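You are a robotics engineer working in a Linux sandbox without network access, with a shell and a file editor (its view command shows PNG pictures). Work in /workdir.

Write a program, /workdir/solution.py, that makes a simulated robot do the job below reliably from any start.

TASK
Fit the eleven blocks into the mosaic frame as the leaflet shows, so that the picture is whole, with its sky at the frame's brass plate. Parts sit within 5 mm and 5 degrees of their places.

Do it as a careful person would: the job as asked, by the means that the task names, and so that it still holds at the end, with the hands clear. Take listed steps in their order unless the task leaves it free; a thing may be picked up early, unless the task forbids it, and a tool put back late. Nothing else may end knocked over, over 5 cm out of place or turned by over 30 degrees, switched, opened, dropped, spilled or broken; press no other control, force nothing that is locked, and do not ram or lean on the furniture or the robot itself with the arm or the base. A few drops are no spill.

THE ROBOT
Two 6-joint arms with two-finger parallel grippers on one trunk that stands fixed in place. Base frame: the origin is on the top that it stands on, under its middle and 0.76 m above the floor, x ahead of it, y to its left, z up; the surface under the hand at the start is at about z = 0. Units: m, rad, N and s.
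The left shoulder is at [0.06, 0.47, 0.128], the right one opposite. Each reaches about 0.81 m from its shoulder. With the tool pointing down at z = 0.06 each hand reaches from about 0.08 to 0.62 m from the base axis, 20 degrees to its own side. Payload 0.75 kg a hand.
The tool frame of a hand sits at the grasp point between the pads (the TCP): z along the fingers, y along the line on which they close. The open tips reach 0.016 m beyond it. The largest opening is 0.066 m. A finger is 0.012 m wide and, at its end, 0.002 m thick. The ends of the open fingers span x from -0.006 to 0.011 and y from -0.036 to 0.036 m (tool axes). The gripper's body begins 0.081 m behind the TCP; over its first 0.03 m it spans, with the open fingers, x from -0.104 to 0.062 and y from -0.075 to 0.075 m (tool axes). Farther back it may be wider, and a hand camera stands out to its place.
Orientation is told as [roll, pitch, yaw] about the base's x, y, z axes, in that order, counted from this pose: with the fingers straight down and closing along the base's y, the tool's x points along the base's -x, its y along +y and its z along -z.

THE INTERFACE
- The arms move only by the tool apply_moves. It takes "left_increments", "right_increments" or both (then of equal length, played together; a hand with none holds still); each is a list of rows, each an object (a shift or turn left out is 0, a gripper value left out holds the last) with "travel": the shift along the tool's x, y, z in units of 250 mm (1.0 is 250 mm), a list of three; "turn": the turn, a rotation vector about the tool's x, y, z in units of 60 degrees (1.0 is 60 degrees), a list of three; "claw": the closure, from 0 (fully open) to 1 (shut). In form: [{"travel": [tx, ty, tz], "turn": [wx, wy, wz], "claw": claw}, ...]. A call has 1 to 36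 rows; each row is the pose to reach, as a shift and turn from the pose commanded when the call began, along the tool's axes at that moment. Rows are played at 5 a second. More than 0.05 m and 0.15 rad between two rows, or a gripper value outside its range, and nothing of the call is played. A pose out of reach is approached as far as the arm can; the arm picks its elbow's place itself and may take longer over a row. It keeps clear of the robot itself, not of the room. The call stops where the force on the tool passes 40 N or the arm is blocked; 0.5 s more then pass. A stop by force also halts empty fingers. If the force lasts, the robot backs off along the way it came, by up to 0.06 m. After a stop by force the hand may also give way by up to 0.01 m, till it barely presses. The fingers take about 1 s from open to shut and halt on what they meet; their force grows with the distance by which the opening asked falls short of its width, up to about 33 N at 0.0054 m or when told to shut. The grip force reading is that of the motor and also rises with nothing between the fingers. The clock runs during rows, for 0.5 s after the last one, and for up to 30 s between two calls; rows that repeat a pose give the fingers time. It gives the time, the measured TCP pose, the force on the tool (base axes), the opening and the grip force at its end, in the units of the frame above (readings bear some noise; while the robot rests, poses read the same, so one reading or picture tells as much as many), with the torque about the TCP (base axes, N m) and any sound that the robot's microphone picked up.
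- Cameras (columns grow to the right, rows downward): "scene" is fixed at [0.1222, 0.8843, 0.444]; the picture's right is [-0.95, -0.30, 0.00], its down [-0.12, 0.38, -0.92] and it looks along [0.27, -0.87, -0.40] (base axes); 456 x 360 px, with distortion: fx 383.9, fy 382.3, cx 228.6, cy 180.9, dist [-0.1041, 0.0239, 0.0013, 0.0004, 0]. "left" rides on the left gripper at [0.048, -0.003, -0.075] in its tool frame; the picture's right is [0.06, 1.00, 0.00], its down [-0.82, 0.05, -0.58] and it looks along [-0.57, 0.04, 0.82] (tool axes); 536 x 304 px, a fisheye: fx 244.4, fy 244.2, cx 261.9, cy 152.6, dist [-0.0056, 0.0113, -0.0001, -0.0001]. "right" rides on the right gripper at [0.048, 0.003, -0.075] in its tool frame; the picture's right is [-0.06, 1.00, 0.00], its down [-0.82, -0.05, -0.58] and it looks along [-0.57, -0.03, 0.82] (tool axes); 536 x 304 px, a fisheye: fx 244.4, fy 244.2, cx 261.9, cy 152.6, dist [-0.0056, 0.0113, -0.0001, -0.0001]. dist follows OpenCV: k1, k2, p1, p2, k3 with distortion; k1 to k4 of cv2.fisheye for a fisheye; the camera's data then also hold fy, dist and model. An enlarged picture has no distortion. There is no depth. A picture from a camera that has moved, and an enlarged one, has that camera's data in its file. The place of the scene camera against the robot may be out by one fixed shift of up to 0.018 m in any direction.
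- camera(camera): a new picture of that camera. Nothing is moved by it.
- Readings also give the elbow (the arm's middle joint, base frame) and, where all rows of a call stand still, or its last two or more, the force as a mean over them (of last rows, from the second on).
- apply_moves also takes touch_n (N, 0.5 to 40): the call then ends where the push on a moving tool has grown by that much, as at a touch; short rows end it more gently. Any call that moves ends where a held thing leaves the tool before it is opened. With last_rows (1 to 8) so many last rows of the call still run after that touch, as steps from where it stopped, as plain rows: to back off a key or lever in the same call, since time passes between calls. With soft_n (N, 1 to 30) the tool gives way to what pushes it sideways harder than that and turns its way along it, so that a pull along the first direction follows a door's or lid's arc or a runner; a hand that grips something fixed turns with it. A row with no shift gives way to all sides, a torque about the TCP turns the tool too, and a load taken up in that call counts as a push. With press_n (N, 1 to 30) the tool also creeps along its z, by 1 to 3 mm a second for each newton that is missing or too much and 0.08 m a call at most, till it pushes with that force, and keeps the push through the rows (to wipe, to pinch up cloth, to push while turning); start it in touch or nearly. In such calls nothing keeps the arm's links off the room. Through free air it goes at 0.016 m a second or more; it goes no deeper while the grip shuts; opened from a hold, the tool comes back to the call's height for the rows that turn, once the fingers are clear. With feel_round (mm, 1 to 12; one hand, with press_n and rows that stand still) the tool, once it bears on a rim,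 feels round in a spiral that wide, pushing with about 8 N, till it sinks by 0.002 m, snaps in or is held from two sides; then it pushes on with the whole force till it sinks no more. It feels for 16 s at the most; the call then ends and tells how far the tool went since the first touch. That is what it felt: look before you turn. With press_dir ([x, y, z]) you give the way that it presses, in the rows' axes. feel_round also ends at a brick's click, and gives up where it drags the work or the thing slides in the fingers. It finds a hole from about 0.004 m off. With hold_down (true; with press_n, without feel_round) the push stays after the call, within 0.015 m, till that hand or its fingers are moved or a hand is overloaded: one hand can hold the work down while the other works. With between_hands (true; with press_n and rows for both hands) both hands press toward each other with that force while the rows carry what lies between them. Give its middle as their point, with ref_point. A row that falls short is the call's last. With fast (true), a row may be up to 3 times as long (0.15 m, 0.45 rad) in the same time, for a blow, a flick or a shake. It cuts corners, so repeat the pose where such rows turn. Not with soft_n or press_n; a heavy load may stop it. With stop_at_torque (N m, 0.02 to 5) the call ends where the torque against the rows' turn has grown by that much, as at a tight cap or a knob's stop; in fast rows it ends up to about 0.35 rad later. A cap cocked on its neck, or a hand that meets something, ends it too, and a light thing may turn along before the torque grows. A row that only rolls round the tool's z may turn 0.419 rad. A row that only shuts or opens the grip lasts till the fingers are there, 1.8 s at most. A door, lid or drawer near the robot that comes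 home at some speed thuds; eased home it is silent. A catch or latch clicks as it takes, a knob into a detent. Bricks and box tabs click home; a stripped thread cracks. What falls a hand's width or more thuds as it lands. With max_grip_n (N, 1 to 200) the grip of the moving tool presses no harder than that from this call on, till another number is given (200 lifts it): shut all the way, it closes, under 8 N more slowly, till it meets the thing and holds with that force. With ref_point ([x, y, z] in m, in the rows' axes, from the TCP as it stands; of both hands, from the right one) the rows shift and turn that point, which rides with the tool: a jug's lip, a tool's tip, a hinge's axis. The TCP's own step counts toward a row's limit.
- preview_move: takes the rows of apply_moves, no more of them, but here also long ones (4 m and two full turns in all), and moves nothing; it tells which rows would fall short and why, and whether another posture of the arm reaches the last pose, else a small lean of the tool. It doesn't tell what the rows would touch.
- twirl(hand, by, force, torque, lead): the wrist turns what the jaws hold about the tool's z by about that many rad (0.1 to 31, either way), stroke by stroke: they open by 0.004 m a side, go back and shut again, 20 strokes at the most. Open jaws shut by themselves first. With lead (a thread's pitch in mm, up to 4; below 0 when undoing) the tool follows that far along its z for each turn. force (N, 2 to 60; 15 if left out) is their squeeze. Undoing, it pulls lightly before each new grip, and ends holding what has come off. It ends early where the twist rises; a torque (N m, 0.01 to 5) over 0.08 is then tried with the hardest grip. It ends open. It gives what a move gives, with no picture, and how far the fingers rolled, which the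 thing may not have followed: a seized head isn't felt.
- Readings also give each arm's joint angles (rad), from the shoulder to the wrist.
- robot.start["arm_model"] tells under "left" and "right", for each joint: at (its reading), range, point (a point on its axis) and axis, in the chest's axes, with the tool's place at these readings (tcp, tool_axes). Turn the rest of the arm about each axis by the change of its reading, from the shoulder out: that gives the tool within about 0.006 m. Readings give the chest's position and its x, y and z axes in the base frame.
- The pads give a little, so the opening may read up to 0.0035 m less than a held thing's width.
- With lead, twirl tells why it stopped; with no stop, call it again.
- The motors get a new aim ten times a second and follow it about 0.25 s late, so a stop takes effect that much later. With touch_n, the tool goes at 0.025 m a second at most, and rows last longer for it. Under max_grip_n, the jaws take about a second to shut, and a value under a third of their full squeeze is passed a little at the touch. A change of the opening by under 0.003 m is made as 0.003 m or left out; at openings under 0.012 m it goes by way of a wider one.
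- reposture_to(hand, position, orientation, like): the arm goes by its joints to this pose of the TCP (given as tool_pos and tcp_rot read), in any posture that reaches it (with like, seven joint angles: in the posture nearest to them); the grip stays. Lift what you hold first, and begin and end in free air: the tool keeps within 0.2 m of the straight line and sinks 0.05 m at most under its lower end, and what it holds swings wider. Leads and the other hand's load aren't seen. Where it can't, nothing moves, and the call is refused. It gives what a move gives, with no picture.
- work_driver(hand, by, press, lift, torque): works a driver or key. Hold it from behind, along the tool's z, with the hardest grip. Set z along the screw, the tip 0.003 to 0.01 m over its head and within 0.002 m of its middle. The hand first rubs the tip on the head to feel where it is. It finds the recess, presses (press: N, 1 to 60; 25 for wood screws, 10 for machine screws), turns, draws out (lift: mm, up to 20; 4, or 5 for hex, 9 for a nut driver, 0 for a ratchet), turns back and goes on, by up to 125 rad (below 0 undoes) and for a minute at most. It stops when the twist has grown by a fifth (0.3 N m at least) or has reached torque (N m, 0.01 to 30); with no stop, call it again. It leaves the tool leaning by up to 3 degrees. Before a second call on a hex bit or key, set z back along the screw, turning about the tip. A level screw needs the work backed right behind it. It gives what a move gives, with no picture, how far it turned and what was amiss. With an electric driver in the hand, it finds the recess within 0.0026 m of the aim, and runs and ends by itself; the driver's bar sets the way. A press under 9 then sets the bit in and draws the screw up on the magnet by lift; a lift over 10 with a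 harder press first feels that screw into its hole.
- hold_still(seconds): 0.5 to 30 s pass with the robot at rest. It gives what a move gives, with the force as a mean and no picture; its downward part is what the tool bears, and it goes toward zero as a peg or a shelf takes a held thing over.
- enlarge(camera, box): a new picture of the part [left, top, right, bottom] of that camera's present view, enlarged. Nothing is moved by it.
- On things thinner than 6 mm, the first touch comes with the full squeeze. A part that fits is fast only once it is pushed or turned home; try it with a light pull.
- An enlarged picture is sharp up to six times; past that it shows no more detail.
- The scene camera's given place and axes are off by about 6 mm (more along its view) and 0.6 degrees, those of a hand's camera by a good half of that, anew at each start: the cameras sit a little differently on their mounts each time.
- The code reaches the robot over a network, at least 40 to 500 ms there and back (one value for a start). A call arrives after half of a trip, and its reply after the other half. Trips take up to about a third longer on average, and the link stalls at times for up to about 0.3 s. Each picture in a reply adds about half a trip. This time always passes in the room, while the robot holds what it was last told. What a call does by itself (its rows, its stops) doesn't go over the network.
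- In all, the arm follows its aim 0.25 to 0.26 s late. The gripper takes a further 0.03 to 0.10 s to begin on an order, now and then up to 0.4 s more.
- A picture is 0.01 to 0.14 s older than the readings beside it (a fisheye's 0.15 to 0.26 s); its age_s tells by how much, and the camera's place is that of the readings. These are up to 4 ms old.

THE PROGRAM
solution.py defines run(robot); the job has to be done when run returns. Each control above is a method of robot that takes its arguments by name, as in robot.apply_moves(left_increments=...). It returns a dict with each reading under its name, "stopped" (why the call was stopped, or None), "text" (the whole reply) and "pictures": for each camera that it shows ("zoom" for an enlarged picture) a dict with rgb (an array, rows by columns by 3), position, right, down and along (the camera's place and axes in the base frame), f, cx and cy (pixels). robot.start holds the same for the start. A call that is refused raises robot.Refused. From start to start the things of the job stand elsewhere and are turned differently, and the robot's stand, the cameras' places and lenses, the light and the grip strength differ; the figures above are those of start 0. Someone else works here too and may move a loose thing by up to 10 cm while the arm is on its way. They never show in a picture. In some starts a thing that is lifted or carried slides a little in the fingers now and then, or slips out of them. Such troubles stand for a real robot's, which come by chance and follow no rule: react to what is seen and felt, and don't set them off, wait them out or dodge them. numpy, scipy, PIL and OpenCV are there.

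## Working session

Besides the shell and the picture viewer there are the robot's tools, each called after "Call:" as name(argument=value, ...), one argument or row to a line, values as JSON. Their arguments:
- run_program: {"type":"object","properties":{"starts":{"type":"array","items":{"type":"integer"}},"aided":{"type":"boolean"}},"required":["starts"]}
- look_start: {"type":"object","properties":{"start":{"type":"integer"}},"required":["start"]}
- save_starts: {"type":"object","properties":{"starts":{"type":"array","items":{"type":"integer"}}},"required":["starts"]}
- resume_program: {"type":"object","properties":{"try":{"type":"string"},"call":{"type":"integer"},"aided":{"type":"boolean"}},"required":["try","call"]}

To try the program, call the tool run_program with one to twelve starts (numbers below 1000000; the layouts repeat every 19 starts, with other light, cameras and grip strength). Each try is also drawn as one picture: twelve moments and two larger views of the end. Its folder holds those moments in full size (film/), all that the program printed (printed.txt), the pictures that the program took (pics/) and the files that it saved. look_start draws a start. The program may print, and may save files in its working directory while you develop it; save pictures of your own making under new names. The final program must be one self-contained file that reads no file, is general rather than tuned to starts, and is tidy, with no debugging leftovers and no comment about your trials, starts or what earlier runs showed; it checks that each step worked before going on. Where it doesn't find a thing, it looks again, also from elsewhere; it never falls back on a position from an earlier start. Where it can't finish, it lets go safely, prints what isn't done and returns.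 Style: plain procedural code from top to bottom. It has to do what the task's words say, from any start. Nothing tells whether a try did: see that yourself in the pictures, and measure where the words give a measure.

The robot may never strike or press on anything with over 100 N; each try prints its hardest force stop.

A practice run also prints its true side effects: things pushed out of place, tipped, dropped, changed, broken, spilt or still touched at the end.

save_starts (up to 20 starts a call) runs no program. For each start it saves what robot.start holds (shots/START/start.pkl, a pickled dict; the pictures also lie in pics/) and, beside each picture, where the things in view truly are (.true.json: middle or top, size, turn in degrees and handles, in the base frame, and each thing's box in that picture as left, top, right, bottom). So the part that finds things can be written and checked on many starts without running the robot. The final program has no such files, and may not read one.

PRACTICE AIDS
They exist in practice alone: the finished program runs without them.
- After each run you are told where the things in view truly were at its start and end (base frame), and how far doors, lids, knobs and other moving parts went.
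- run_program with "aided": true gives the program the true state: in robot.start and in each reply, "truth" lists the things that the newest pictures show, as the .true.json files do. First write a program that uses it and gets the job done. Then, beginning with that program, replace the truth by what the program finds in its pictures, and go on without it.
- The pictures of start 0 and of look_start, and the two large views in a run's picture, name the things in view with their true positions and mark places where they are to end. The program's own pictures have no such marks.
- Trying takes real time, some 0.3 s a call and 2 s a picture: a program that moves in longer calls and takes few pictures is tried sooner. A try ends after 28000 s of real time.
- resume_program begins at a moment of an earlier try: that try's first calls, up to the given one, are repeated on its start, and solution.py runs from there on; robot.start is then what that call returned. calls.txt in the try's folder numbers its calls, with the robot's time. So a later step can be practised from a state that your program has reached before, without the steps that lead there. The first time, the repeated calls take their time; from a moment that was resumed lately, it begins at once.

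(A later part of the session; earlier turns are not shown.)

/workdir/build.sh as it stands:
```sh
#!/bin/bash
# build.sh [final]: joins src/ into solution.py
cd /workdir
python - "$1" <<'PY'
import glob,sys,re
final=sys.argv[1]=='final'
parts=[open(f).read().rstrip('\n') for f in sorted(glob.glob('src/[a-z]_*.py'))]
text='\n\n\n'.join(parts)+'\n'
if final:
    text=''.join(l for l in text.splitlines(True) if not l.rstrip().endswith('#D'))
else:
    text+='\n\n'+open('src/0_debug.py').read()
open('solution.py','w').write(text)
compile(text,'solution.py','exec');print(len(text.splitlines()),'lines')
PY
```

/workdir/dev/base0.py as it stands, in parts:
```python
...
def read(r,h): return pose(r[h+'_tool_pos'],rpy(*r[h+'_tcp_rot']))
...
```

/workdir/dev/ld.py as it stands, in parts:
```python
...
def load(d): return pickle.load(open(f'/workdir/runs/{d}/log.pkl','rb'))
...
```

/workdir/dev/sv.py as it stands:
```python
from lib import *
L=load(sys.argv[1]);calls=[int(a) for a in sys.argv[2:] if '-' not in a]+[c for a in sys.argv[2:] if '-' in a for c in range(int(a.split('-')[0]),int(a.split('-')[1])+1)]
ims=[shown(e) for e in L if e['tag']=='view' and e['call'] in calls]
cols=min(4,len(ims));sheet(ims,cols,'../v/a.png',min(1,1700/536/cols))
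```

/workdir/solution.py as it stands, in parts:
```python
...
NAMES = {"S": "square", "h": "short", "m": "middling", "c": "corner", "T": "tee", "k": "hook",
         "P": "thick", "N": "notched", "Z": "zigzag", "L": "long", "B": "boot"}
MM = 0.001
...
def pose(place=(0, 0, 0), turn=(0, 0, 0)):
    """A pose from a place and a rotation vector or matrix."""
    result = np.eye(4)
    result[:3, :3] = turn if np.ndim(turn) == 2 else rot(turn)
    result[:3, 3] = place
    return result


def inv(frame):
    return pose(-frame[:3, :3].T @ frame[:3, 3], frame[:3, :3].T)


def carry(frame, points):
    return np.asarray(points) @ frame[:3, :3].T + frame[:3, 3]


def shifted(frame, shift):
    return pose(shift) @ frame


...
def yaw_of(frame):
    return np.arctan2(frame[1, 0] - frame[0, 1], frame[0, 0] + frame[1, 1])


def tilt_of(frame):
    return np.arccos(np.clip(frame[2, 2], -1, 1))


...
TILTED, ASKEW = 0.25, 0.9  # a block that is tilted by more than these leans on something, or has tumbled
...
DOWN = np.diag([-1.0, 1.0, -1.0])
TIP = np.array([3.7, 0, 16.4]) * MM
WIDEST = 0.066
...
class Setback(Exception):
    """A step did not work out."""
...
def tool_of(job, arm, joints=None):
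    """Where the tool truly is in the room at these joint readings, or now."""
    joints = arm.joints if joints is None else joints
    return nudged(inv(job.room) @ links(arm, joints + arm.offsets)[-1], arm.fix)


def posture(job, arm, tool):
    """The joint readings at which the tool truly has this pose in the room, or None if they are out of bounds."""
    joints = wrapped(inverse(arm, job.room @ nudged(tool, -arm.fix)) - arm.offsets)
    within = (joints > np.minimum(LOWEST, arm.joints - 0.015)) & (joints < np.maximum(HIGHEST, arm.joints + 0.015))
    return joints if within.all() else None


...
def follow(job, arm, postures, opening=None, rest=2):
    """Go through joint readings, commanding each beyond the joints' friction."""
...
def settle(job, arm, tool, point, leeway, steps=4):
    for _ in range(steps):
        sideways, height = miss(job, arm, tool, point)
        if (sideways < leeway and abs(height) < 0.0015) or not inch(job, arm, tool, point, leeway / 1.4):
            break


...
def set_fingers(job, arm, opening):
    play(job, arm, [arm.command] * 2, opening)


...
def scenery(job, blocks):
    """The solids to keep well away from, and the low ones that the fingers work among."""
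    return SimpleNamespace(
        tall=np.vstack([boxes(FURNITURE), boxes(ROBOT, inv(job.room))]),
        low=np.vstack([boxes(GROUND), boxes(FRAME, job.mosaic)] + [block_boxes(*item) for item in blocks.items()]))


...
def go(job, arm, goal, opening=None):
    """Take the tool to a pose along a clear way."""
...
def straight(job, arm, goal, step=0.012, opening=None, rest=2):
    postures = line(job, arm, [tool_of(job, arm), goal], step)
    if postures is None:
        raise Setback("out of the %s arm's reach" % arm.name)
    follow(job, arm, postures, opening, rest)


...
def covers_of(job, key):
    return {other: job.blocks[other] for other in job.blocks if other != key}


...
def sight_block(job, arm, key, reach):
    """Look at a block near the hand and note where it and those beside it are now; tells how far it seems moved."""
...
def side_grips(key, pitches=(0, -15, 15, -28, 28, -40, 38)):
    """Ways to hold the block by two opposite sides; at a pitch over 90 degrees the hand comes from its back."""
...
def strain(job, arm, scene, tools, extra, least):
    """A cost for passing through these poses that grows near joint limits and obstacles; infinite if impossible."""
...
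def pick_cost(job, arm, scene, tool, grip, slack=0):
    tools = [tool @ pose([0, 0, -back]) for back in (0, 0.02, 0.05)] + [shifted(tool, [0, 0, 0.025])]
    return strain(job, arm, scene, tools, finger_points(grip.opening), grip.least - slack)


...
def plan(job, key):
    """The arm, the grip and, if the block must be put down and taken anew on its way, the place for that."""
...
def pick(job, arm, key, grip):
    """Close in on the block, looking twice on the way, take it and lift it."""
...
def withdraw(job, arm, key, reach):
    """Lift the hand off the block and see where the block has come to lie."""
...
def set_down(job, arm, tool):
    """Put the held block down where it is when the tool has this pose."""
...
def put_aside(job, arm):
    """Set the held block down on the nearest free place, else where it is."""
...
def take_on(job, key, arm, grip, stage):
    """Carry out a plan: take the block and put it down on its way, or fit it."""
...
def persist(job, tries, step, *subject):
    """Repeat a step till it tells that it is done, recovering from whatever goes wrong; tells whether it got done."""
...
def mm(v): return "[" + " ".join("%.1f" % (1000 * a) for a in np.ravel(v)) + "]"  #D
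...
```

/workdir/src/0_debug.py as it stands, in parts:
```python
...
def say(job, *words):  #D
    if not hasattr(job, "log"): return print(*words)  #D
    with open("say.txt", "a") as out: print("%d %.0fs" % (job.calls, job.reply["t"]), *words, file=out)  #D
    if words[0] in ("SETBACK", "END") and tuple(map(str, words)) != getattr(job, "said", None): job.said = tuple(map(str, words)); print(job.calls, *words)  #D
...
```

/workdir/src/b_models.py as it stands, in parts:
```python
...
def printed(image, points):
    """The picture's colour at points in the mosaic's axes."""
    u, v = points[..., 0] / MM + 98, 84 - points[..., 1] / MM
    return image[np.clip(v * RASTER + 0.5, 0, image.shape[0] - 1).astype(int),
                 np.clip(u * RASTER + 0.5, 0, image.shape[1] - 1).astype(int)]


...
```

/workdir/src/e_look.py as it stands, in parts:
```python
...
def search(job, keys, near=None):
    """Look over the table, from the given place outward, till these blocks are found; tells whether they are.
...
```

```bash
cd /workdir; for d in runs/0[12]*_start* runs/030_start* runs/038_start*; do s=${d##*start}; if grep -q "^[0-9]* [0-9]*s stroke" $d/say.txt 2>/dev/null && [ $((s%19)) != 1 ]; then n=${d#runs/}; if [ ${n%%_*} -ge 24 ]; then echo "== $n layout $((s%19))"; grep -E "stroke|pressed|dragged" -A0 $d/say.txt | grep -v "^--" | head -3 | cut -c1-150; grep -A1 "dragged" $d/say.txt | grep sight | head -1| cut -c1-120; fi; fi; done 2>&1 | head -120; diff <(sed -n '/choosing a stroke/,$p' bak/030/f_plan.py) <(sed -n '/choosing a stroke/,$p' src/f_plan.py)
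```

```text
== 024_start34 layout 15
27 80s stroke h right cost 2.0 spot [0.6 -10.0] shift [-54.8 5.1 -6.0] axis [ 0.66 -0.38 -0.64] x [ 0.56 -0.32  0.77]
35 102s   pressed [4.3 2.8 0.5 2.8 -18.8 8.0] [0.7, 0.1, 10.6]
37 109s   dragged [-54.8 5.1 -6.0] [-53.0 4.5 -14.2 272.5 469.4 -0.6] [-5.5, -1.9, -1.3]
== 029_start34 layout 15
27 86s stroke h right cost 2.02 spot [0.6 -10.0 0.0] shift [-54.8 5.0 -6.0] axis [ 0.66 -0.38 -0.64] x [ 0.56 -0.32  0.77]
35 110s   pressed [4.1 1.6 0.4 -0.7 -17.2 5.9] [0.0, -1.3, 11.1]
37 117s   dragged [-54.8 5.0 -6.0] [-53.3 5.2 -21.1 275.3 469.9 1.4] [-5.7, -1.9, -1.1]
== 029_start4 layout 4
353 520s stroke m left cost 0.3 spot [0.0 -28.0 0.0] shift [0.0 -9.3 0.0] axis [-0.1  -0.18 -0.98] x [-0.49 -0.85  0.21]
360 535s   pressed [0.3 -1.1 0.6 -4.1 -6.8 -2.0] [-1.7, 1.0, 9.7]
361 537s   dragged [0.0 -9.3 0.0] [3.7 -11.5 0.6 -17.9 -11.2 6.3] [-7.4, 10.9, 10.9]
== 029_start9 layout 9
329 542s stroke m left cost 0.3 spot [0.0 -28.0 0.0] shift [0.0 -9.6 0.0] axis [-0.1  -0.18 -0.98] x [-0.49 -0.85  0.21]
337 560s   pressed [0.3 -0.9 0.8 -5.7 -4.6 3.4] [2.8, -3.6, 13.9]
338 562s   dragged [0.0 -9.6 0.0] [4.0 -12.2 1.6 -23.1 -14.6 7.4] [-6.7, 9.4, 11.6]
== 030_start101 layout 6
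85 148s stroke h right cost 0.0 spot [5.8 1.7 0.0] shift [-2.6 10.7 1.6 -55.1 39.8 1.6] axis [ 0.  0. -1.] x [0.94 0.34 0.  ]
92 168s   pressed [4.1 -1.9 0.2 -2.0 -17.5 -3.2] [0.3, -1.0, 17.3]
94 177s   dragged [-55.1 39.8 1.6] [-55.0 39.3 -11.2 0.1 0.6 3.1] [7.3, 0.0, -1.4]
== 030_start105 layout 10
105 186s stroke h right cost 0.0 spot [0.0 0.0 0.0] shift [2.0 3.4 -3.0] axis [ 0.  0. -1.] x [-0.77 -0.64  0.  ]
112 196s   pressed [-0.2 1.1 -1.3 0.1 -2.3 1.5] [2.7, 2.1, 15.2]
113 198s   dragged [2.0 3.4 -3.0] [3.3 5.6 -1.2 14.5 -8.8 3.8] [-7.8, -10.0, 13.8]
== 030_start106 layout 11
125 216s stroke m right cost 0.0 spot [0.0 28.0 0.0] shift [-3.1 2.2 -3.3] axis [ 0.  0. -1.] x [ 0.77 -0.64  0.  ]
132 229s   pressed [1.5 1.3 -1.6 5.3 -2.3 -1.7] [7.5, 11.3, 3.6]
133 231s   dragged [-3.1 2.2 -3.3] [1.8 2.7 -2.2 15.1 -14.7 -10.1] [2.3, 1.7, 19.3]
== 030_start107 layout 12
302 458s stroke m right cost 0.0 spot [0.0 -28.0 0.0] shift [0.0 -9.9 0.0] axis [ 0.  0. -1.] x [-1.  0.  0.]
309 468s   pressed [0.3 2.5 0.2 4.8 0.7 3.2] [-0.7, -0.6, 17.3]
310 470s   dragged [0.0 -9.9 0.0] [0.2 1.3 0.5 27.6 -18.2 14.6] [6.5, 9.9, 7.9]
== 030_start111 layout 16
339 633s stroke m left cost 0.3 spot [0.0 -28.0 0.0] shift [0.0 -10.0 0.0] axis [-0.07 -0.2  -0.98] x [-0.33 -0.92  0.21]
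347 652s   pressed [0.9 -1.0 1.2 -10.5 -3.7 1.5] [3.4, -2.9, 13.1]
348 655s   dragged [0.0 -10.0 0.0] [4.8 -12.1 1.8 -22.5 -14.7 6.1] [-8.1, 9.5, 11.5]
== 030_start112 layout 17
276 465s stroke m right cost 0.0 spot [0.0 -28.0 0.0] shift [0.0 -9.5 0.0] axis [ 0.  0. -1.] x [-1.  0.  0.]
281 475s   pressed [0.7 0.1 -0.3 3.2 -1.4 -0.3] [0.8, 1.0, 15.2]
282 477s   dragged [0.0 -9.5 0.0] [-0.2 -2.0 -0.1 24.7 -16.7 9.2] [5.5, 9.1, 9.3]
== 030_start113 layout 18
302 454s stroke m right cost 0.0 spot [0.0 -28.0 0.0] shift [0.0 -9.9 0.0] axis [ 0.  0. -1.] x [-1.  0.  0.]
309 464s   pressed [0.2 0.9 -0.3 1.9 -2.2 1.4] [2.1, 2.0, 15.2]
310 466s   dragged [0.0 -9.9 0.0] [-0.9 -2.6 -0.0 31.4 -15.7 4.9] [6.6, 10.2, 7.3]
== 030_start114 layout 0
295 476s stroke k right cost 0.0 spot [14.0 -28.0 0.0] shift [0.0 -10.6 0.0] axis [ 0.  0. -1.] x [-0.87 -0.5   0.  ]
302 490s   pressed [0.2 0.7 -0.1 5.9 -1.5 -0.1] [-2.8, -5.0, 9.8]
303 492s   dragged [0.0 -10.6 0.0] [-0.1 -2.2 -0.2 25.0 -15.2 11.6] [6.9, 10.4, 8.0]
== 030_start116 layout 2
343 474s stroke m right cost 0.0 spot [0.0 -28.0 0.0] shift [0.0 -9.8 0.0] axis [ 0.  0. -1.] x [-1.  0.  0.]
350 484s   pressed [0.4 -0.4 -0.6 -3.4 0.3 -0.1] [2.3, 3.6, 13.6]
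351 486s   dragged [0.0 -9.8 0.0] [-0.8 -3.6 -0.7 25.0 -12.4 7.3] [7.7, 12.4, 6.7]
== 030_start117 layout 3
37 110s stroke P right cost 0.82 spot [10.2 1.1 0.0] shift [-33.7 9.5 2.0] axis [ 0.47 -0.   -0.88] x [ 0.88 -0.    0.47]
44 129s   pressed [2.6 1.7 1.9 9.8 -9.9 6.0] [-2.6, -1.6, 12.8]
45 134s   dragged [-33.7 9.5 2.0] [-21.9 6.2 0.4 20.3 183.9 -12.5] [9.5, 4.2, 6.5]
== 030_start119 layout 5
344 620s stroke m left cost 0.3 spot [0.0 -28.0 0.0] shift [0.0 -9.7 0.0] axis [-0.07 -0.2  -0.98] x [-0.33 -0.92  0.21]
351 637s   pressed [-0.6 -0.2 0.5 -3.5 0.8 2.6] [1.3, -2.4, 13.4]
352 640s   dragged [0.0 -9.7 0.0] [3.6 -11.6 0.2 -16.8 -12.7 8.0] [-7.6, 12.1, 12.1]
== 030_start122 layout 8
260 402s stroke m right cost 0.0 spot [0.0 -28.0 0.0] shift [0.0 -9.9 0.0] axis [ 0.  0. -1.] x [-1.  0.  0.]
265 411s   pressed [0.6 0.6 -0.3 8.2 -2.4 -4.4] [-0.5, -1.1, 14.5]
266 413s   dragged [0.0 -9.9 0.0] [0.0 -1.7 -0.1 30.7 -17.8 5.4] [6.0, 10.9, 8.4]
== 038_start209 layout 0
327 554s stroke m left cost 0.3 spot [0.0 -28.0 0.0] shift [0.0 -10.2 0.0] axis [-0.04 -0.2  -0.98] x [-0.17 -0.96  0.21]
334 572s   pressed [1.3 -1.0 0.9 -8.0 -2.4 2.4] [-0.3, -0.1, 10.5]
335 574s   dragged [0.0 -10.2 0.0] [4.9 -13.4 1.1 -24.5 -16.8 6.1] [-5.4, 7.4, 11.4]
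== 038_start211 layout 2
357 677s stroke m right cost 0.0 spot [0.0 -28.0 0.0] shift [0.0 -9.9 0.0] axis [ 0.  0. -1.] x [-1.  0.  0.]
363 689s   pressed [0.2 -1.3 -0.1 1.1 -0.2 2.6] [-2.1, -3.2, 11.4]
364 692s   dragged [0.0 -9.9 0.0] [-0.1 -2.4 0.1 24.9 -19.0 10.1] [7.3, 12.1, 7.9]
== 038_start212 layout 3
363 520s stroke m left cost 0.3 spot [0.0 -28.0 0.0] shift [0.0 -9.9 0.0] axis [-0.1  -0.18 -0.98] x [-0.49 -0.85  0.21]
372 538s   pressed [1.0 -1.5 0.4 -8.8 -0.4 7.6] [3.5, -3.8, 14.0]
373 540s   dragged [0.0 -9.9 0.0] [4.2 -11.0 0.8 -13.1 -8.4 8.3] [-7.0, 10.9, 12.8]
== 038_start216 layout 7
50 129s stroke m right cost 1.0 spot [-4.0 -0.1 0.0] shift [-80.0 1.3 0.0] axis [ 0.63 -0.11 -0.77] x [ 0.75 -0.13  0.64]
58 156s   pressed [3.3 0.6 1.1 5.4 -16.4 1.8] [-0.6, -0.7, 9.4]
61 166s   dragged [-80.0 1.3 0.0] [-78.6 -0.0 -16.2 67.9 414.1 0.1] [5.4, 4.8, -2.5]
== 038_start222 layout 13
43 118s stroke m right cost 0.56 spot [3.4 -2.1 0.0] shift [-30.9 16.5 2.0] axis [ 0.34 -0.06 -0.94] x [ 0.93 -0.16  0.34]
50 136s   pressed [2.7 0.6 1.7 3.2 -14.5 -0.5] [-2.7, -0.3, 13.0]
51 140s   dragged [-30.9 16.5 2.0] [-18.5 12.7 1.6 26.5 20.0 -11.7] [7.1, 0.4, 7.4]
== 038_start223 layout 14
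32 92s stroke m right cost 1.97 spot [-2.9 -25.2 0.0] shift [-49.1 24.8 2.0] axis [ 0.56 -0.32 -0.77] x [ 0.66 -0.38  0.64]
40 118s   pressed [2.8 1.3 -0.8 -1.6 -10.6 -0.7] [-1.6, 1.3, 10.1]
42 126s   dragged [-49.1 24.8 2.0] [-48.1 24.5 -12.4 206.8 363.7 -0.5] [7.1, 3.1, -2.6]
== 038_start224 layout 15
27 84s stroke h right cost 1.86 spot [0.6 -10.0 0.0] shift [-54.8 5.0 -1.0] axis [ 0.61 -0.35 -0.71] x [ 0.61 -0.35  0.71]
35 109s   pressed [3.2 0.6 -0.1 2.1 -9.2 2.4] [0.9, 0.4, 7.7]
37 117s   dragged [-54.8 5.0 -1.0] [-40.5 5.8 -3.0 234.6 339.2 16.5] [-3.5, -1.1, 16.1]
56,62d55
< def middle_spots(key):
<     """Spots well inside the block's top, the nearest to its middle first."""
<     spots = np.array([(a + b) / 2 for i, a in enumerate(CELLS[key]) for b in CELLS[key][i:]
<                       if np.linalg.norm(a - b) < 1.1 * CELL])
<     return spots[np.argsort(np.linalg.norm(spots - CELLS[key].mean(0), axis=1))]
< 
< 
64c57
<     """Whether the block can be gripped at this place, among these others, at a cost under most."""
---
>     """Whether the block can be gripped by its sides at this place, among these others, at a cost under most."""
66,67c59,60
<     return any(pick_cost(job, arm, scene, place, grip) < most
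<                for grip in sorted(grips(key), key=lambda grip: grip.cost) for arm in job.arms)
---
>     return any(pick_cost(job, arm, scene, place @ grip.tool, grip) < most
>                for grip in sorted(side_grips(key), key=lambda grip: grip.cost) for arm in job.arms)
75c68
<     place, spots, ahead = job.blocks[key], middle_spots(key)[:5], way @ job.blocks[key][:3, :2]
---
>     place, spots, ahead = job.blocks[key], SPOTS[key][:5], way @ job.blocks[key][:3, :2]
86a80,81
>     if tilt_of(place) > ASKEW:
>         return None
```

```bash
cd /workdir/dev; python sv.py 038_start223 36 46 51 61 260 270 294 304; cat watch.py
```

```text
s=open('/workdir/solution.py').read()
s=s.replace("for _ in range(4 * len(NAMES)):","for _ in range(0):").replace("persist(job, 6, draw_out, key)","persist(job, 1, draw_out, key)")
s=s.replace("    follow(job, arm, postures[1:])\n","""    for i in range(0, len(postures), 2):
        commands = [j - lag(arm, j, np.sign(postures[min(i + 2, len(postures) - 1)] - postures[max(i - 2, 0)])) for j in postures[i:i + 2]]
        play(job, arm, commands)
        if i < 36:
            lens = job.robot.start["pictures"]["scene"]; c = carry(inv(read_camera(lens)), carry(job.room, before)); u, v = c[:2] / c[2] * lens["f"] * 0.985 + [lens["cx"], lens["cy"]]
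            r = job.robot.enlarge(camera="scene", box=[int(u - 30), int(v - 35), int(u + 30), int(v + 15)]); cv2.imwrite("s%02d.png" % i, r["pictures"]["zoom"]["rgb"][:, :, ::-1])
            t = job.truth().get(NAMES[key] + " mosaic block", {})
            r = job.robot.enlarge(camera=arm.name, box=[200, 120, 330, 250]); cv2.imwrite("z%02d.png" % i, r["pictures"]["zoom"]["rgb"][:, :, ::-1])
            t = t or job.truth().get(NAMES[key] + " mosaic block", {})
            say(job, "W", i, mm(carry(tool_of(job, arm), move.contact)), round(np.degrees(tilt_of(tool_of(job, arm) @ pose(turn=DOWN)))), job.reply[arm.name + "_wrist_force"], t.get("centre"), t.get("tilt"), t.get("yaw"))
""")
open('/workdir/solution.py','w').write(s)
```

View /workdir/v/a.png

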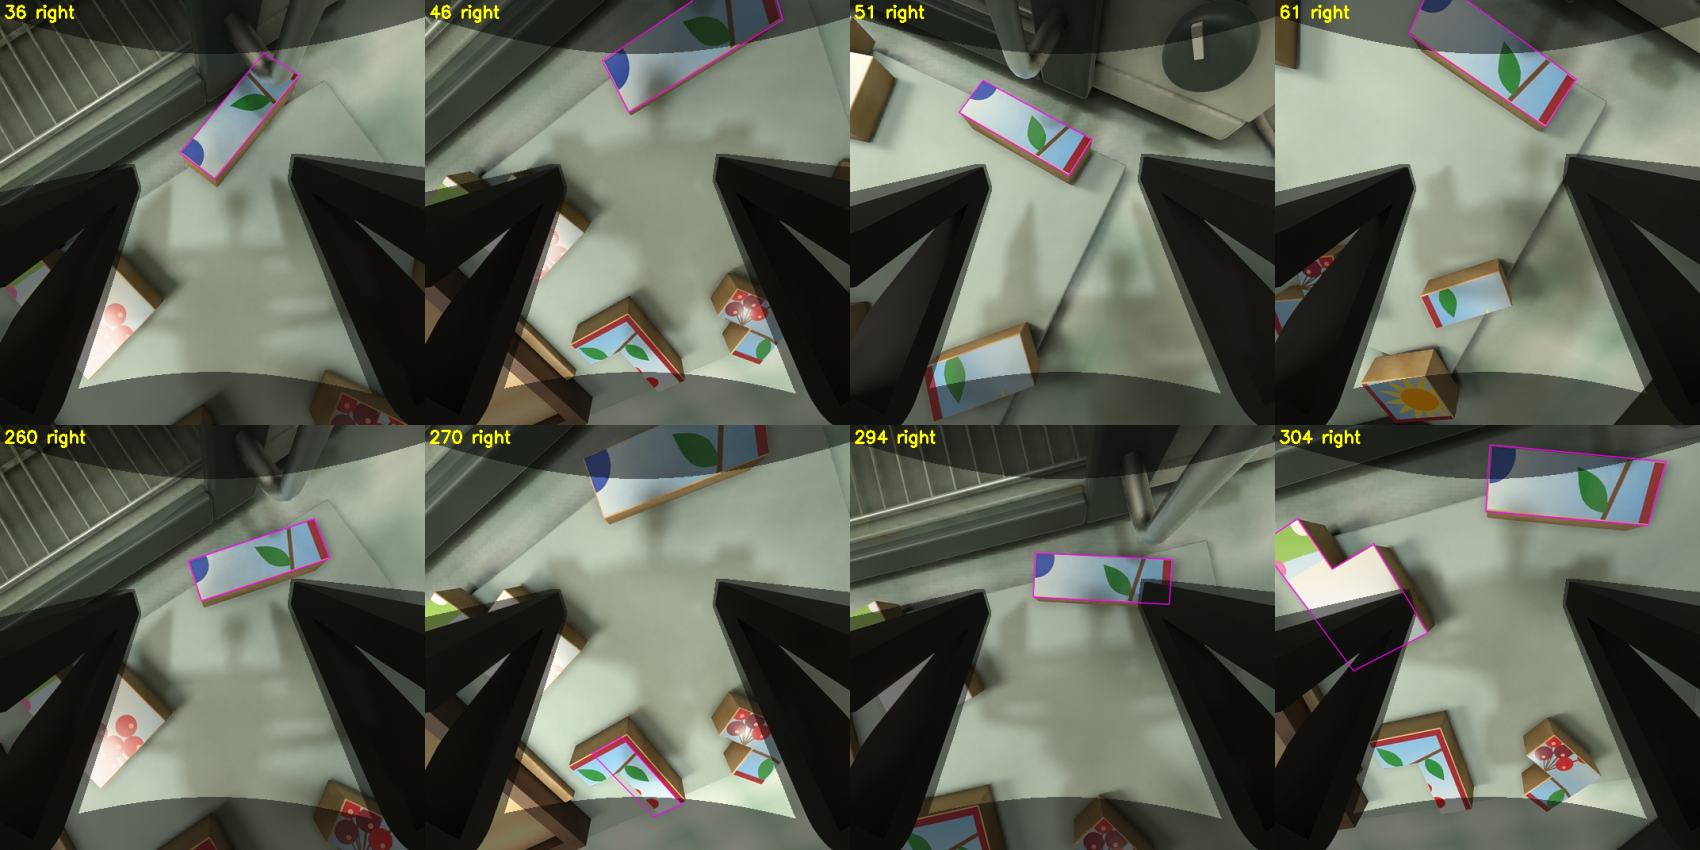

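```bash
cd /workdir; cat > dev/t31.py <<'E'
import glob,re,numpy as np
for d in sorted(glob.glob('/workdir/runs/0*_start*')):
    s=int(d.split('start')[1])
    try: L=open(d+'/say.txt').read().split('\n')
    except: 
        try: L=open(d+'/printed.txt').read().split('\n')
        except: continue
    n=0
    for i,l in enumerate(L):
        if ' stroke ' in l and s%19!=1:
            m=re.search(r'stroke (\w) (\w+).*spot \[(.*?)\] shift \[(.*?)\] axis \[(.*?)\] x \[(.*?)\]',l)
            if not m: continue
            sh=np.array(m[4].split(),float)
            if np.linalg.norm(sh)<20: continue
            ax=np.array(m[5].split(),float);x=np.array(m[6].split(),float)
            nxt=[k for k in L[i+1:i+16]]
            j=[k for k,t in enumerate(nxt) if 'dragged' in t]
            if not j: continue
            dr=nxt[j[0]];sg=[t for t in nxt[j[0]:] if 'sight' in t][:1]
            n+=1
            if n>3: continue
            print(d.split('/')[-1],'L%d'%(s%19),m[1],'spot',m[3],'sh',m[4],'lean %.0f x2 %.2f to %.0f'%(np.degrees(np.arccos(-ax[2])),x[2],np.degrees(np.arctan2(ax[1],ax[0]))),'| end',' '.join(re.findall(r'\[(.*?)\]',dr)[-2].split()[:3]),'|',re.sub(r'.*sight \w ([\d.]+) moved \[(\S+ \S+) .*?(\S+)\].*tilt',r'\1 mv \2 \3 tilt',sg[0]) if sg else '')
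E
python dev/t31.py
```

```text
017_start13 L13 m spot 0.0 0.0 sh -30.9 16.4 -1.0 lean 18 x2 0.31 to -29 | end -24.8 14.6 1.5 | 129 286s   sight m free 0.88 level 0.88 tilt 1.6 0.0
017_start13 L13 m spot 0.0 0.0 sh -34.6 5.2 -1.0 lean 18 x2 0.00 to -61 | end -29.5 4.9 -0.1 | 140 308s   sight m free 0.93 level 0.93 tilt 0.4 0.0
017_start3 L3 P spot 14.0 0.0 sh -79.4 -9.7 0.0 lean 30 x2 0.50 to -30 | end -73.7 -9.5 0.3 | 299 507s   sight P free 0.87 level 0.88 tilt 0.8 0.1
019_start14 L14 m spot 0.0 -28.0 sh -34.9 2.9 -7.0 lean 40 x2 -0.45 to -20 | end -32.8 2.5 -7.1 | 0.79 mv 23.1 -1.6 21.9 tilt 0.1/0
019_start14 L14 m spot 0.0 -14.0 sh -30.8 16.7 -4.0 lean 40 x2 0.45 to -40 | end -22.9 11.0 0.9 | 0.87 mv 16.3 -10.0 -15.2 tilt 0.0/0
019_start14 L14 m spot 0.0 0.0 sh -30.3 17.6 0.0 lean 40 x2 0.45 to -40 | end -25.6 16.4 0.9 | 0.86 mv 5.5 -3.6 11.3 tilt 0.0/0
019_start15 L15 h spot 0.0 -14.0 sh -54.8 5.1 -4.0 lean 48 x2 0.53 to 40 | end -53.7 5.2 -10.2 | 0.85 mv 54.2 -5.0 -16.8 tilt 0.1/0
019_start15 L15 h spot -0.5 -18.0 sh -79.7 7.2 -2.0 lean 48 x2 0.53 to 40 | end -78.5 6.7 -9.0 | 0.79 mv 80.0 -6.5 16.4 tilt 0.1/0
019_start15 L15 h spot -0.6 -18.0 sh -79.7 6.9 -1.0 lean 48 x2 0.53 to 40 | end -78.4 6.2 -7.2 | 0.8 mv 80.0 -6.2 17.5 tilt 0.1/0
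019_start7 L7 m spot 0.0 0.0 sh -80.0 0.9 -1.0 lean 40 x2 0.64 to -0 | end -76.1 3.8 1.2 | 0.89 mv 12.9 1.5 -233.4 tilt 0.1/0
022_start15 L15 h spot 0.6 -10.1 sh -54.8 5.2 -5.0 lean 50 x2 0.77 to 40 | end -40.2 4.2 -9.7 | 0.87 mv 31.5 -3.6 -253.5 tilt 0.0/0
022_start33 L14 m spot -2.9 -25.2 sh -49.0 24.9 2.0 lean 40 x2 0.64 to -30 | end -46.9 24.9 -0.8 | 0.94 mv 0.5 -0.9 8.1 tilt 0.0/0
022_start34 L15 h spot 0.6 -10.0 sh -54.8 5.0 -6.0 lean 50 x2 0.77 to -30 | end -41.0 3.8 -11.6 | 0.82 mv 33.0 -2.8 -392.9 tilt 0.0/0
024_start34 L15 h spot 0.6 -10.0 sh -54.8 5.1 -6.0 lean 50 x2 0.77 to -30 | end -53.0 4.5 -14.2 | 0.84 mv 49.2 -5.0 -269.4 tilt 0.0/0
029_start34 L15 h spot 0.6 -10.0 0.0 sh -54.8 5.0 -6.0 lean 50 x2 0.77 to -30 | end -53.3 5.2 -21.1 | 0.81 mv 44.4 -5.8 -265.9 tilt 0.0/0
030_start101 L6 h spot 5.8 1.7 0.0 sh -2.6 10.7 1.6 -55.1 39.8 1.6 lean 0 x2 0.00 to 0 | end -55.0 39.3 -11.2 | 0.85 mv 51.8 -44.9 90.7 tilt 0.0/0
030_start117 L3 P spot 10.2 1.1 0.0 sh -33.7 9.5 2.0 lean 28 x2 0.47 to -0 | end -21.9 6.2 0.4 | 0.88 mv 9.8 -3.0 -9.2 tilt 0.0/0
038_start216 L7 m spot -4.0 -0.1 0.0 sh -80.0 1.3 0.0 lean 40 x2 0.64 to -10 | end -78.6 -0.0 -16.2 | 0.35 mv -95.6 80.8 1624.9 tilt 13.2/90
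038_start222 L13 m spot 3.4 -2.1 0.0 sh -30.9 16.5 2.0 lean 20 x2 0.34 to -10 | end -18.5 12.7 1.6 | 0.88 mv 9.6 -1.9 -3.3 tilt 0.0/0
038_start222 L13 m spot 3.9 -0.8 0.0 sh -34.7 4.9 0.0 lean 0 x2 0.00 to 0 | end -22.6 2.7 0.1 | 0.89 mv 11.7 -2.8 -16.5 tilt 0.1/0
038_start223 L14 m spot -2.9 -25.2 0.0 sh -49.1 24.8 2.0 lean 40 x2 0.64 to -30 | end -48.1 24.5 -12.4 | 0.69 mv 30.5 -26.2 -405.4 tilt 0.0/0
038_start223 L14 m spot -4.0 28.1 0.0 sh -54.6 6.3 0.0 lean 45 x2 0.71 to 30 | end -52.3 7.8 -15.1 | 0.85 mv 51.3 -6.6 -18.0 tilt 0.0/0
038_start223 L14 m spot -4.0 28.1 0.0 sh -54.6 6.7 2.0 lean 45 x2 0.71 to 30 | end -53.7 7.4 -14.1 | 0.9 mv 53.0 -6.9 -17.3 tilt 3.2/0
038_start224 L15 h spot 0.6 -10.0 0.0 sh -54.8 5.0 -1.0 lean 45 x2 0.71 to -30 | end -40.5 5.8 -3.0 | 0.92 mv 15.4 -3.3 15.8 tilt 0.0/0
038_start224 L15 h spot 2.5 -10.8 0.0 sh -28.7 20.0 1.0 lean 34 x2 0.56 to -40 | end -16.2 14.3 -0.1 | 0.85 mv 9.7 -3.8 3.4 tilt 0.0/0
```

```bash
cd /workdir
cat > dev/h_fric.py <<'E'


def true_of(job, key):
    t = job.truth().get(NAMES[key] + " mosaic block")
    return (np.array(t["centre"]), t["yaw"], t["tilt"]) if t else (np.full(3, np.nan), 0, 0)


def reset(job, key):
    for arm in job.arms:
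        if arm.held: put_aside(job, arm)
    if not search(job, [key], job.lost.get(key)): raise Setback("not found")
    goal = pose([0.055, -0.27, 0.029], [0, 0, 0 if np.cos(yaw_of(job.blocks[key])) > 0 else np.pi])
    if job.blocks[key][0, 3] > 0.02 and abs(job.blocks[key][1, 3] + 0.27) < 0.04 and abs(np.sin(yaw_of(job.blocks[key]))) < 0.3 and tilt_of(job.blocks[key]) < 0.2 and job.blocks[key][0, 3] < 0.07: return True
    if tilt_of(job.blocks[key]) > TILTED:
        take_on(job, key, *plan(job, key)); return False
    arm, scene, rest = job.arms[1], scenery(job, job.blocks), scenery(job, covers_of(job, key))
    grip = min(side_grips(key), key=lambda g: g.cost + pick_cost(job, arm, scene, job.blocks[key] @ g.tool, g) + pick_cost(job, arm, rest, goal @ g.tool, g))
    pick(job, arm, key, grip)
    set_down(job, arm, goal @ inv(arm.hold))
    return False


def trial(job, key, kind, lean, press, less, opening):
    arm, place = job.arms[1], job.blocks[key]
    scene = scenery(job, covers_of(job, key))
    for toward in (0, -10, 10, -20, 20, -30, 30, -40, 40):
        if kind == "pitch":
            turns = [Rotation.from_euler("yz", [-l, toward], degrees=True).as_matrix() @ DOWN for l in np.maximum(lean - less * np.arange(14), 17)]
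            contact = TIP - [0.005, 0, 0]
        else:
            side = 1 if kind == "roll" else -1
            turns = [Rotation.from_euler("zyz", [90 * side, -lean, toward], degrees=True).as_matrix() @ DOWN] * 14
            contact = TIP + [0, np.sign(turns[0][0, 1]) * opening / 2, 0]
        spot = place[:3, 3] + [0.002, 0, 0]
        tools = [pose(spot + [-0.002 * i, 0, 0], turn) @ pose(-contact) for i, turn in enumerate(turns)]
        presses = [posture(job, arm, shifted(t, [0, 0, -min(press[0] + 1.5 * i, press[1]) * MM])) for i, t in enumerate(tools)]
        if all(p is not None for p in presses) and strain(job, arm, scene, [tools[0], tools[0] @ pose([0, 0, -0.05])], TIP[None], 0) < 3: break
    else:
        say(job, "TRIAL none", kind, lean); return True
    go(job, arm, tools[0] @ pose([0, 0, -0.05]), WIDEST)
    sight_block(job, arm, key, 0.012)
    a = true_of(job, key)
    d = job.blocks[key][:3, 3] - place[:3, 3]
    tools = [shifted(t, d) for t in tools]
    presses = [posture(job, arm, shifted(t, [0, 0, -min(press[0] + 1.5 * i, press[1]) * MM])) for i, t in enumerate(tools)]
    set_fingers(job, arm, opening)
    straight(job, arm, shifted(tools[0], [0, 0, 0.008]))
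    settle(job, arm, shifted(tools[0], [0, 0, 0.005]), TIP, 0.0015, 2)
    follow(job, arm, np.linspace(arm.joints, presses[0], 4)[1:])
    p0, f0 = carry(tool_of(job, arm), contact), job.reply["right_wrist_force"]
    follow(job, arm, presses[1:])
    p1, f1 = carry(tool_of(job, arm), contact), job.reply["right_wrist_force"]
    job.blocks[key] = shifted(job.blocks[key], [-0.012, 0, 0])
    try: withdraw(job, arm, key, 0.012)
    finally:
        b = true_of(job, key)
        say(job, "TRIAL", kind, lean, press, less, opening, "to", toward, "at", mm(p0 - spot - d), "finger", mm(p1 - p0), "block", mm(b[0] - a[0]), "yaw", b[1] - a[1], "tilt", b[2], f0, f1)
    return True


def assemble(job):
    persist(job, 2, stand_by)
    for arm in job.arms: persist(job, 3, calibrate, arm)
    persist(job, 2, search, list(NAMES))
    for t in TRIALS:
        if not persist(job, 5, reset, "m"): break
        persist(job, 1, trial, "m", *t)
    return False


TRIALS = [("pitch", l, p, less, 0) for l in (40, 48) for p, less in (((4, 4), 0), ((8, 8), 0), ((13, 13), 0), ((20, 20), 0), ((6, 13), 1.7))] + [
    ("pitch", 44, (8, 8), 0, 0.015), ("roll", 30, (6, 6), 0, 0.028), ("roll", 35, (6, 6), 0, 0.026), ("roll2", 30, (6, 6), 0, 0.028)]
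E
./build.sh; cat dev/h_fric.py >> solution.py; grep -h "middling mosaic" -A0 shots/0/pics/*.true.json >/dev/null; python - <<'E'
import json,glob
for s in range(19):
    t={}
    for f in glob.glob('/workdir/shots/%d/pics/*.true.json'%s):
        j=json.load(open(f)); j=j if isinstance(j,list) else j.get('things',j)
        for x in j: t[x['name']]=x
    fr=t['mosaic frame']['centre']
    print(s,fr[:2],' '.join('%s(%d,%d,%d%s)'%(n[:3],1000*(x['centre'][0]-fr[0]),1000*(x['centre'][1]-fr[1]),x['yaw'],'/%d'%x['tilt'] if x.get('tilt') else '') for n,x in t.items() if 'block' in n and (x['centre'][1]<fr[1] and x['centre'][0]-fr[0]>0 or x['centre'][0]-fr[0]>.08)))
E
```

```text
2160 lines
0 [0.35, 0.0] sho(56,-367,-175) mid(57,-270,92) thi(57,-185,91)
1 [0.35, 0.0] sho(15,-362,-102) mid(129,-317,0/33) thi(81,-208,72)
2 [0.35, -0.05] sho(59,-370,73) mid(48,-299,65) thi(57,-185,91)
3 [0.35, 0.0] sho(51,-366,142) mid(57,-270,92) tee(89,179,-1) thi(116,-178,-178)
4 [0.35, 0.0] sho(60,-353,30) mid(24,-265,-72) thi(57,-185,91)
5 [0.35, 0.0] sho(76,-410,15/14) mid(57,-270,92) thi(57,-185,91)
6 [0.35, -0.1] sho(46,-412,91/26) mid(51,-305,7) thi(57,-184,91)
7 [0.35, 0.0] sho(48,-416,60/14) mid(117,-276,178) thi(57,-185,91)
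8 [0.3, -0.05] sho(87,-387,156) mid(57,-270,92) thi(57,-185,91)
9 [0.35, 0.0] sho(25,-363,48) mid(57,-270,92) thi(82,-171,85)
10 [0.35, -0.1] sho(88,-319,-152) mid(101,-254,-81) thi(57,-184,91)
11 [0.3, -0.05] sho(44,-354,97) mid(57,-270,92) thi(57,-185,91)
12 [0.35, -0.1] sho(40,-415,92/22) mid(86,-258,-61) thi(57,-184,91)
13 [0.35, 0.0] sho(47,-410,5/15) mid(88,-276,4) thi(57,-185,91)
14 [0.35, -0.05] mid(122,-329,-161/5) thi(86,-188,103)
15 [0.35, -0.1] sho(117,-330,-88) mid(57,-270,92) thi(57,-184,91)
16 [0.35, 0.0] sho(3,-387,100) mid(57,-270,92) thi(57,-185,91)
17 [0.35, -0.1] sho(81,-297,-55) mid(22,-273,179) thi(57,-184,91)
18 [0.35, -0.1] sho(70,-387,-115) mid(57,-270,92) thi(57,-184,91)
```

Call:
run_program(
  starts=[228,247],
  aided=true,
)

```text
start 228: the program ran to its end; ended at 222 s after 103 calls; force stops 0; side effects: none; picture: runs/039_start228/film.png
truly, at the start (base frame, m): square mosaic block middle [0.257, -0.454, 0.01], turned -144.0 degrees; short mosaic block middle [0.407, -0.367, 0.019], turned -175.0 degrees; middling mosaic block middle [0.408, -0.27, 0.019], turned 92.0 degrees; corner mosaic block middle [0.209, -0.289, 0.015], turned -18.0 degrees; hook mosaic block middle [0.311, -0.197, 0.019], turned -89.0 degrees; tee mosaic block middle [0.408, 0.185, 0.019], turned 89.0 degrees; notched mosaic block middle [0.292, 0.273, 0.019], turned -88.0 degrees; thick mosaic block middle [0.408, -0.185, 0.019], turned 91.0 degrees; long mosaic block middle [0.303, 0.411, 0.018], turned 78.0 degrees; zigzag mosaic block middle [0.292, 0.185, 0.019], turned -92.0 degrees; boot mosaic block middle [0.408, 0.273, 0.019], turned 90.0 degrees; drying box door middle [0.501, -0.226, 0.127], turned to 0.0 degrees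 (shut 0.0, open 110.0); mosaic frame middle [0.35, 0.0, 0.021], turned -90.0 degrees; mosaic work board middle [0.35, 0.0, 0.008], turned -90.0 degrees; mosaic leaflet middle [0.555, 0.18, 0.143], turned -90.0 degrees; drying box knob middle [0.494, -0.404, 0.08], turned to -35.0 degrees (shut -35.0, open 35.0)
truly, at the end (base frame, m): square mosaic block middle [0.257, -0.454, 0.01], turned -144.0 degrees; short mosaic block middle [0.407, -0.367, 0.019], turned -175.0 degrees; middling mosaic block middle [0.419, -0.263, 0.019], turned -178.0 degrees; corner mosaic block middle [0.209, -0.289, 0.015], turned -18.0 degrees; hook mosaic block middle [0.311, -0.197, 0.019], turned -89.0 degrees; tee mosaic block middle [0.408, 0.185, 0.019], turned 89.0 degrees; notched mosaic block middle [0.292, 0.273, 0.019], turned -88.0 degrees; thick mosaic block middle [0.408, -0.185, 0.019], turned 91.0 degrees; long mosaic block middle [0.303, 0.411, 0.018], turned 78.0 degrees; zigzag mosaic block middle [0.292, 0.185, 0.019], turned -92.0 degrees; boot mosaic block middle [0.408, 0.273, 0.019], turned 90.0 degrees; paint cup middle [0.42, 0.45, 0.03], turned -90.0 degrees; drying box plug middle [0.42, -0.598, 0.16], turned 180.0 degrees; drying box knob middle [0.494, -0.404, 0.08], turned to -35.0 degrees (shut -35.0, open 35.0); drying box door middle [0.501, -0.226, 0.127], turned to 0.0 degrees (shut 0.0, open 110.0); glue bowl middle [0.42, 0.565, 0.021], turned -90.0 degrees
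truly, parts that move: drying box door turns from 0 (shut) to 110 (open) degrees: 0 at the start, 0 to 0 on the way, 0 at the end; drying box knob turns from -35 (shut) to 35 (open) degrees: -35 at the start, -35 to -35 on the way, -35 at the end
94 SETBACK the middling block lies differently than was thought
Not done: the picture was not seen whole. Blocks not in place: square, short, middling, corner, tee, hook, thick, notched, zigzag, long, boot. Last trouble: the middling block lies differently than was thought.
103 END  worst 0.0 mm 0.0 deg

start 247: the program ran to its end; ended at 221 s after 108 calls; force stops 0; side effects: none; picture: runs/039_start247/film.png
truly, at the start (base frame, m): square mosaic block middle [0.257, -0.454, 0.01], turned -144.0 degrees; short mosaic block middle [0.407, -0.367, 0.019], turned -175.0 degrees; middling mosaic block middle [0.408, -0.27, 0.019], turned 92.0 degrees; corner mosaic block middle [0.209, -0.289, 0.015], turned -18.0 degrees; hook mosaic block middle [0.311, -0.197, 0.019], turned -89.0 degrees; tee mosaic block middle [0.408, 0.185, 0.019], turned 89.0 degrees; notched mosaic block middle [0.292, 0.273, 0.019], turned -88.0 degrees; thick mosaic block middle [0.408, -0.185, 0.019], turned 91.0 degrees; long mosaic block middle [0.303, 0.411, 0.018], turned 78.0 degrees; zigzag mosaic block middle [0.292, 0.185, 0.019], turned -92.0 degrees; boot mosaic block middle [0.408, 0.273, 0.019], turned 90.0 degrees; drying box door middle [0.501, -0.226, 0.127], turned to 0.0 degrees (shut 0.0, open 110.0); mosaic frame middle [0.35, 0.0, 0.021], turned -90.0 degrees; mosaic work board middle [0.35, 0.0, 0.008], turned -90.0 degrees; mosaic leaflet middle [0.555, 0.18, 0.143], turned -90.0 degrees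; paint cup middle [0.42, 0.45, 0.03], turned -90.0 degrees
truly, at the end (base frame, m): square mosaic block middle [0.257, -0.454, 0.01], turned -144.0 degrees; short mosaic block middle [0.407, -0.367, 0.019], turned -175.0 degrees; middling mosaic block middle [0.43, -0.257, 0.019], turned -179.0 degrees; corner mosaic block middle [0.209, -0.289, 0.015], turned -18.0 degrees; hook mosaic block middle [0.311, -0.197, 0.019], turned -89.0 degrees; tee mosaic block middle [0.408, 0.185, 0.019], turned 89.0 degrees; notched mosaic block middle [0.292, 0.273, 0.019], turned -88.0 degrees; thick mosaic block middle [0.408, -0.185, 0.019], turned 91.0 degrees; long mosaic block middle [0.303, 0.411, 0.018], turned 78.0 degrees; zigzag mosaic block middle [0.292, 0.185, 0.019], turned -92.0 degrees; boot mosaic block middle [0.408, 0.273, 0.019], turned 90.0 degrees; drying box plug middle [0.42, -0.598, 0.16], turned 180.0 degrees; paint cup middle [0.42, 0.45, 0.03], turned -90.0 degrees; drying box knob middle [0.494, -0.404, 0.08], turned to -35.0 degrees (shut -35.0, open 35.0); drying box door middle [0.501, -0.226, 0.127], turned to -0.0 degrees (shut 0.0, open 110.0); glue bowl middle [0.42, 0.565, 0.021], turned -90.0 degrees
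truly, parts that move: drying box door turns from 0 (shut) to 110 (open) degrees: 0 at the start, 0 to 0 on the way, -0 at the end; drying box knob turns from -35 (shut) to 35 (open) degrees: -35 at the start, -35 to -35 on the way, -35 at the end
99 SETBACK the middling block lies differently than was thought
Not done: the picture was not seen whole. Blocks not in place: square, short, middling, corner, tee, hook, thick, notched, zigzag, long, boot. Last trouble: the middling block lies differently than was thought.
108 END  worst 0.0 mm 0.0 deg
```

```bash
cd /workdir; for s in 228 247; do echo == $s; grep -E "TRIAL" runs/039_start$s/say.txt | cut -d' ' -f4- | cut -c1-200; done
```

```text
== 228
pitch 40 (4, 4) 0 0 to 0 at [4.2 2.3 5.3] finger [-29.6 -1.6 -8.4] block [3.0 2.0 0.0] yaw 0.0 tilt 0 [-2.9, -0.7, 14.9] [5.1, 3.6, -2.7]
pitch 40 (8, 8) 0 0 to 0 at [4.4 3.3 5.4] finger [-27.8 -1.5 -7.8] block [2.0 0.0 0.0] yaw 0.0 tilt 0 [-8.1, -3.8, 21.2] [3.0, 0.8, 2.2]
pitch 40 (13, 13) 0 0 to 0 at [7.1 4.3 5.3] finger [-32.3 -2.6 -15.1] block [10.0 4.0 0.0] yaw 2.0 tilt 0 [-9.2, -4.5, 25.9] [2.3, 2.4, -1.1]
== 247
pitch 40 (4, 4) 0 0 to 0 at [4.9 2.9 8.1] finger [-28.7 -0.7 -5.8] block [-1.0 1.0 0.0] yaw -1.0 tilt 0 [-4.1, -2.3, 18.4] [1.8, 0.3, 2.2]
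pitch 40 (8, 8) 0 0 to 0 at [6.0 3.3 7.0] finger [-31.4 -2.6 -15.5] block [9.0 4.0 0.0] yaw -358.0 tilt 0 [-4.7, -2.7, 20.4] [5.2, 5.1, -2.1]
pitch 40 (13, 13) 0 0 to 0 at [8.0 5.4 9.1] finger [-32.6 -3.9 -19.4] block [15.0 5.0 0.0] yaw 0.0 tilt 0 [-7.3, -4.4, 28.0] [5.8, 3.5, -0.7]
```

```bash
cd /workdir; python - <<'E'
s=open('dev/h_fric.py').read()
s=s.replace('[-l, toward]','[l, toward + 180]').replace('goal = pose([0.055','goal = pose([0.05').replace('job.blocks[key][0, 3] > 0.02 and','job.blocks[key][0, 3] > 0.005 and').replace('< 0.07: return True','< 0.1: return True')
open('dev/h_fric.py','w').write(s)
E
./build.sh; cat dev/h_fric.py >> solution.py
```

```text
2160 lines
```

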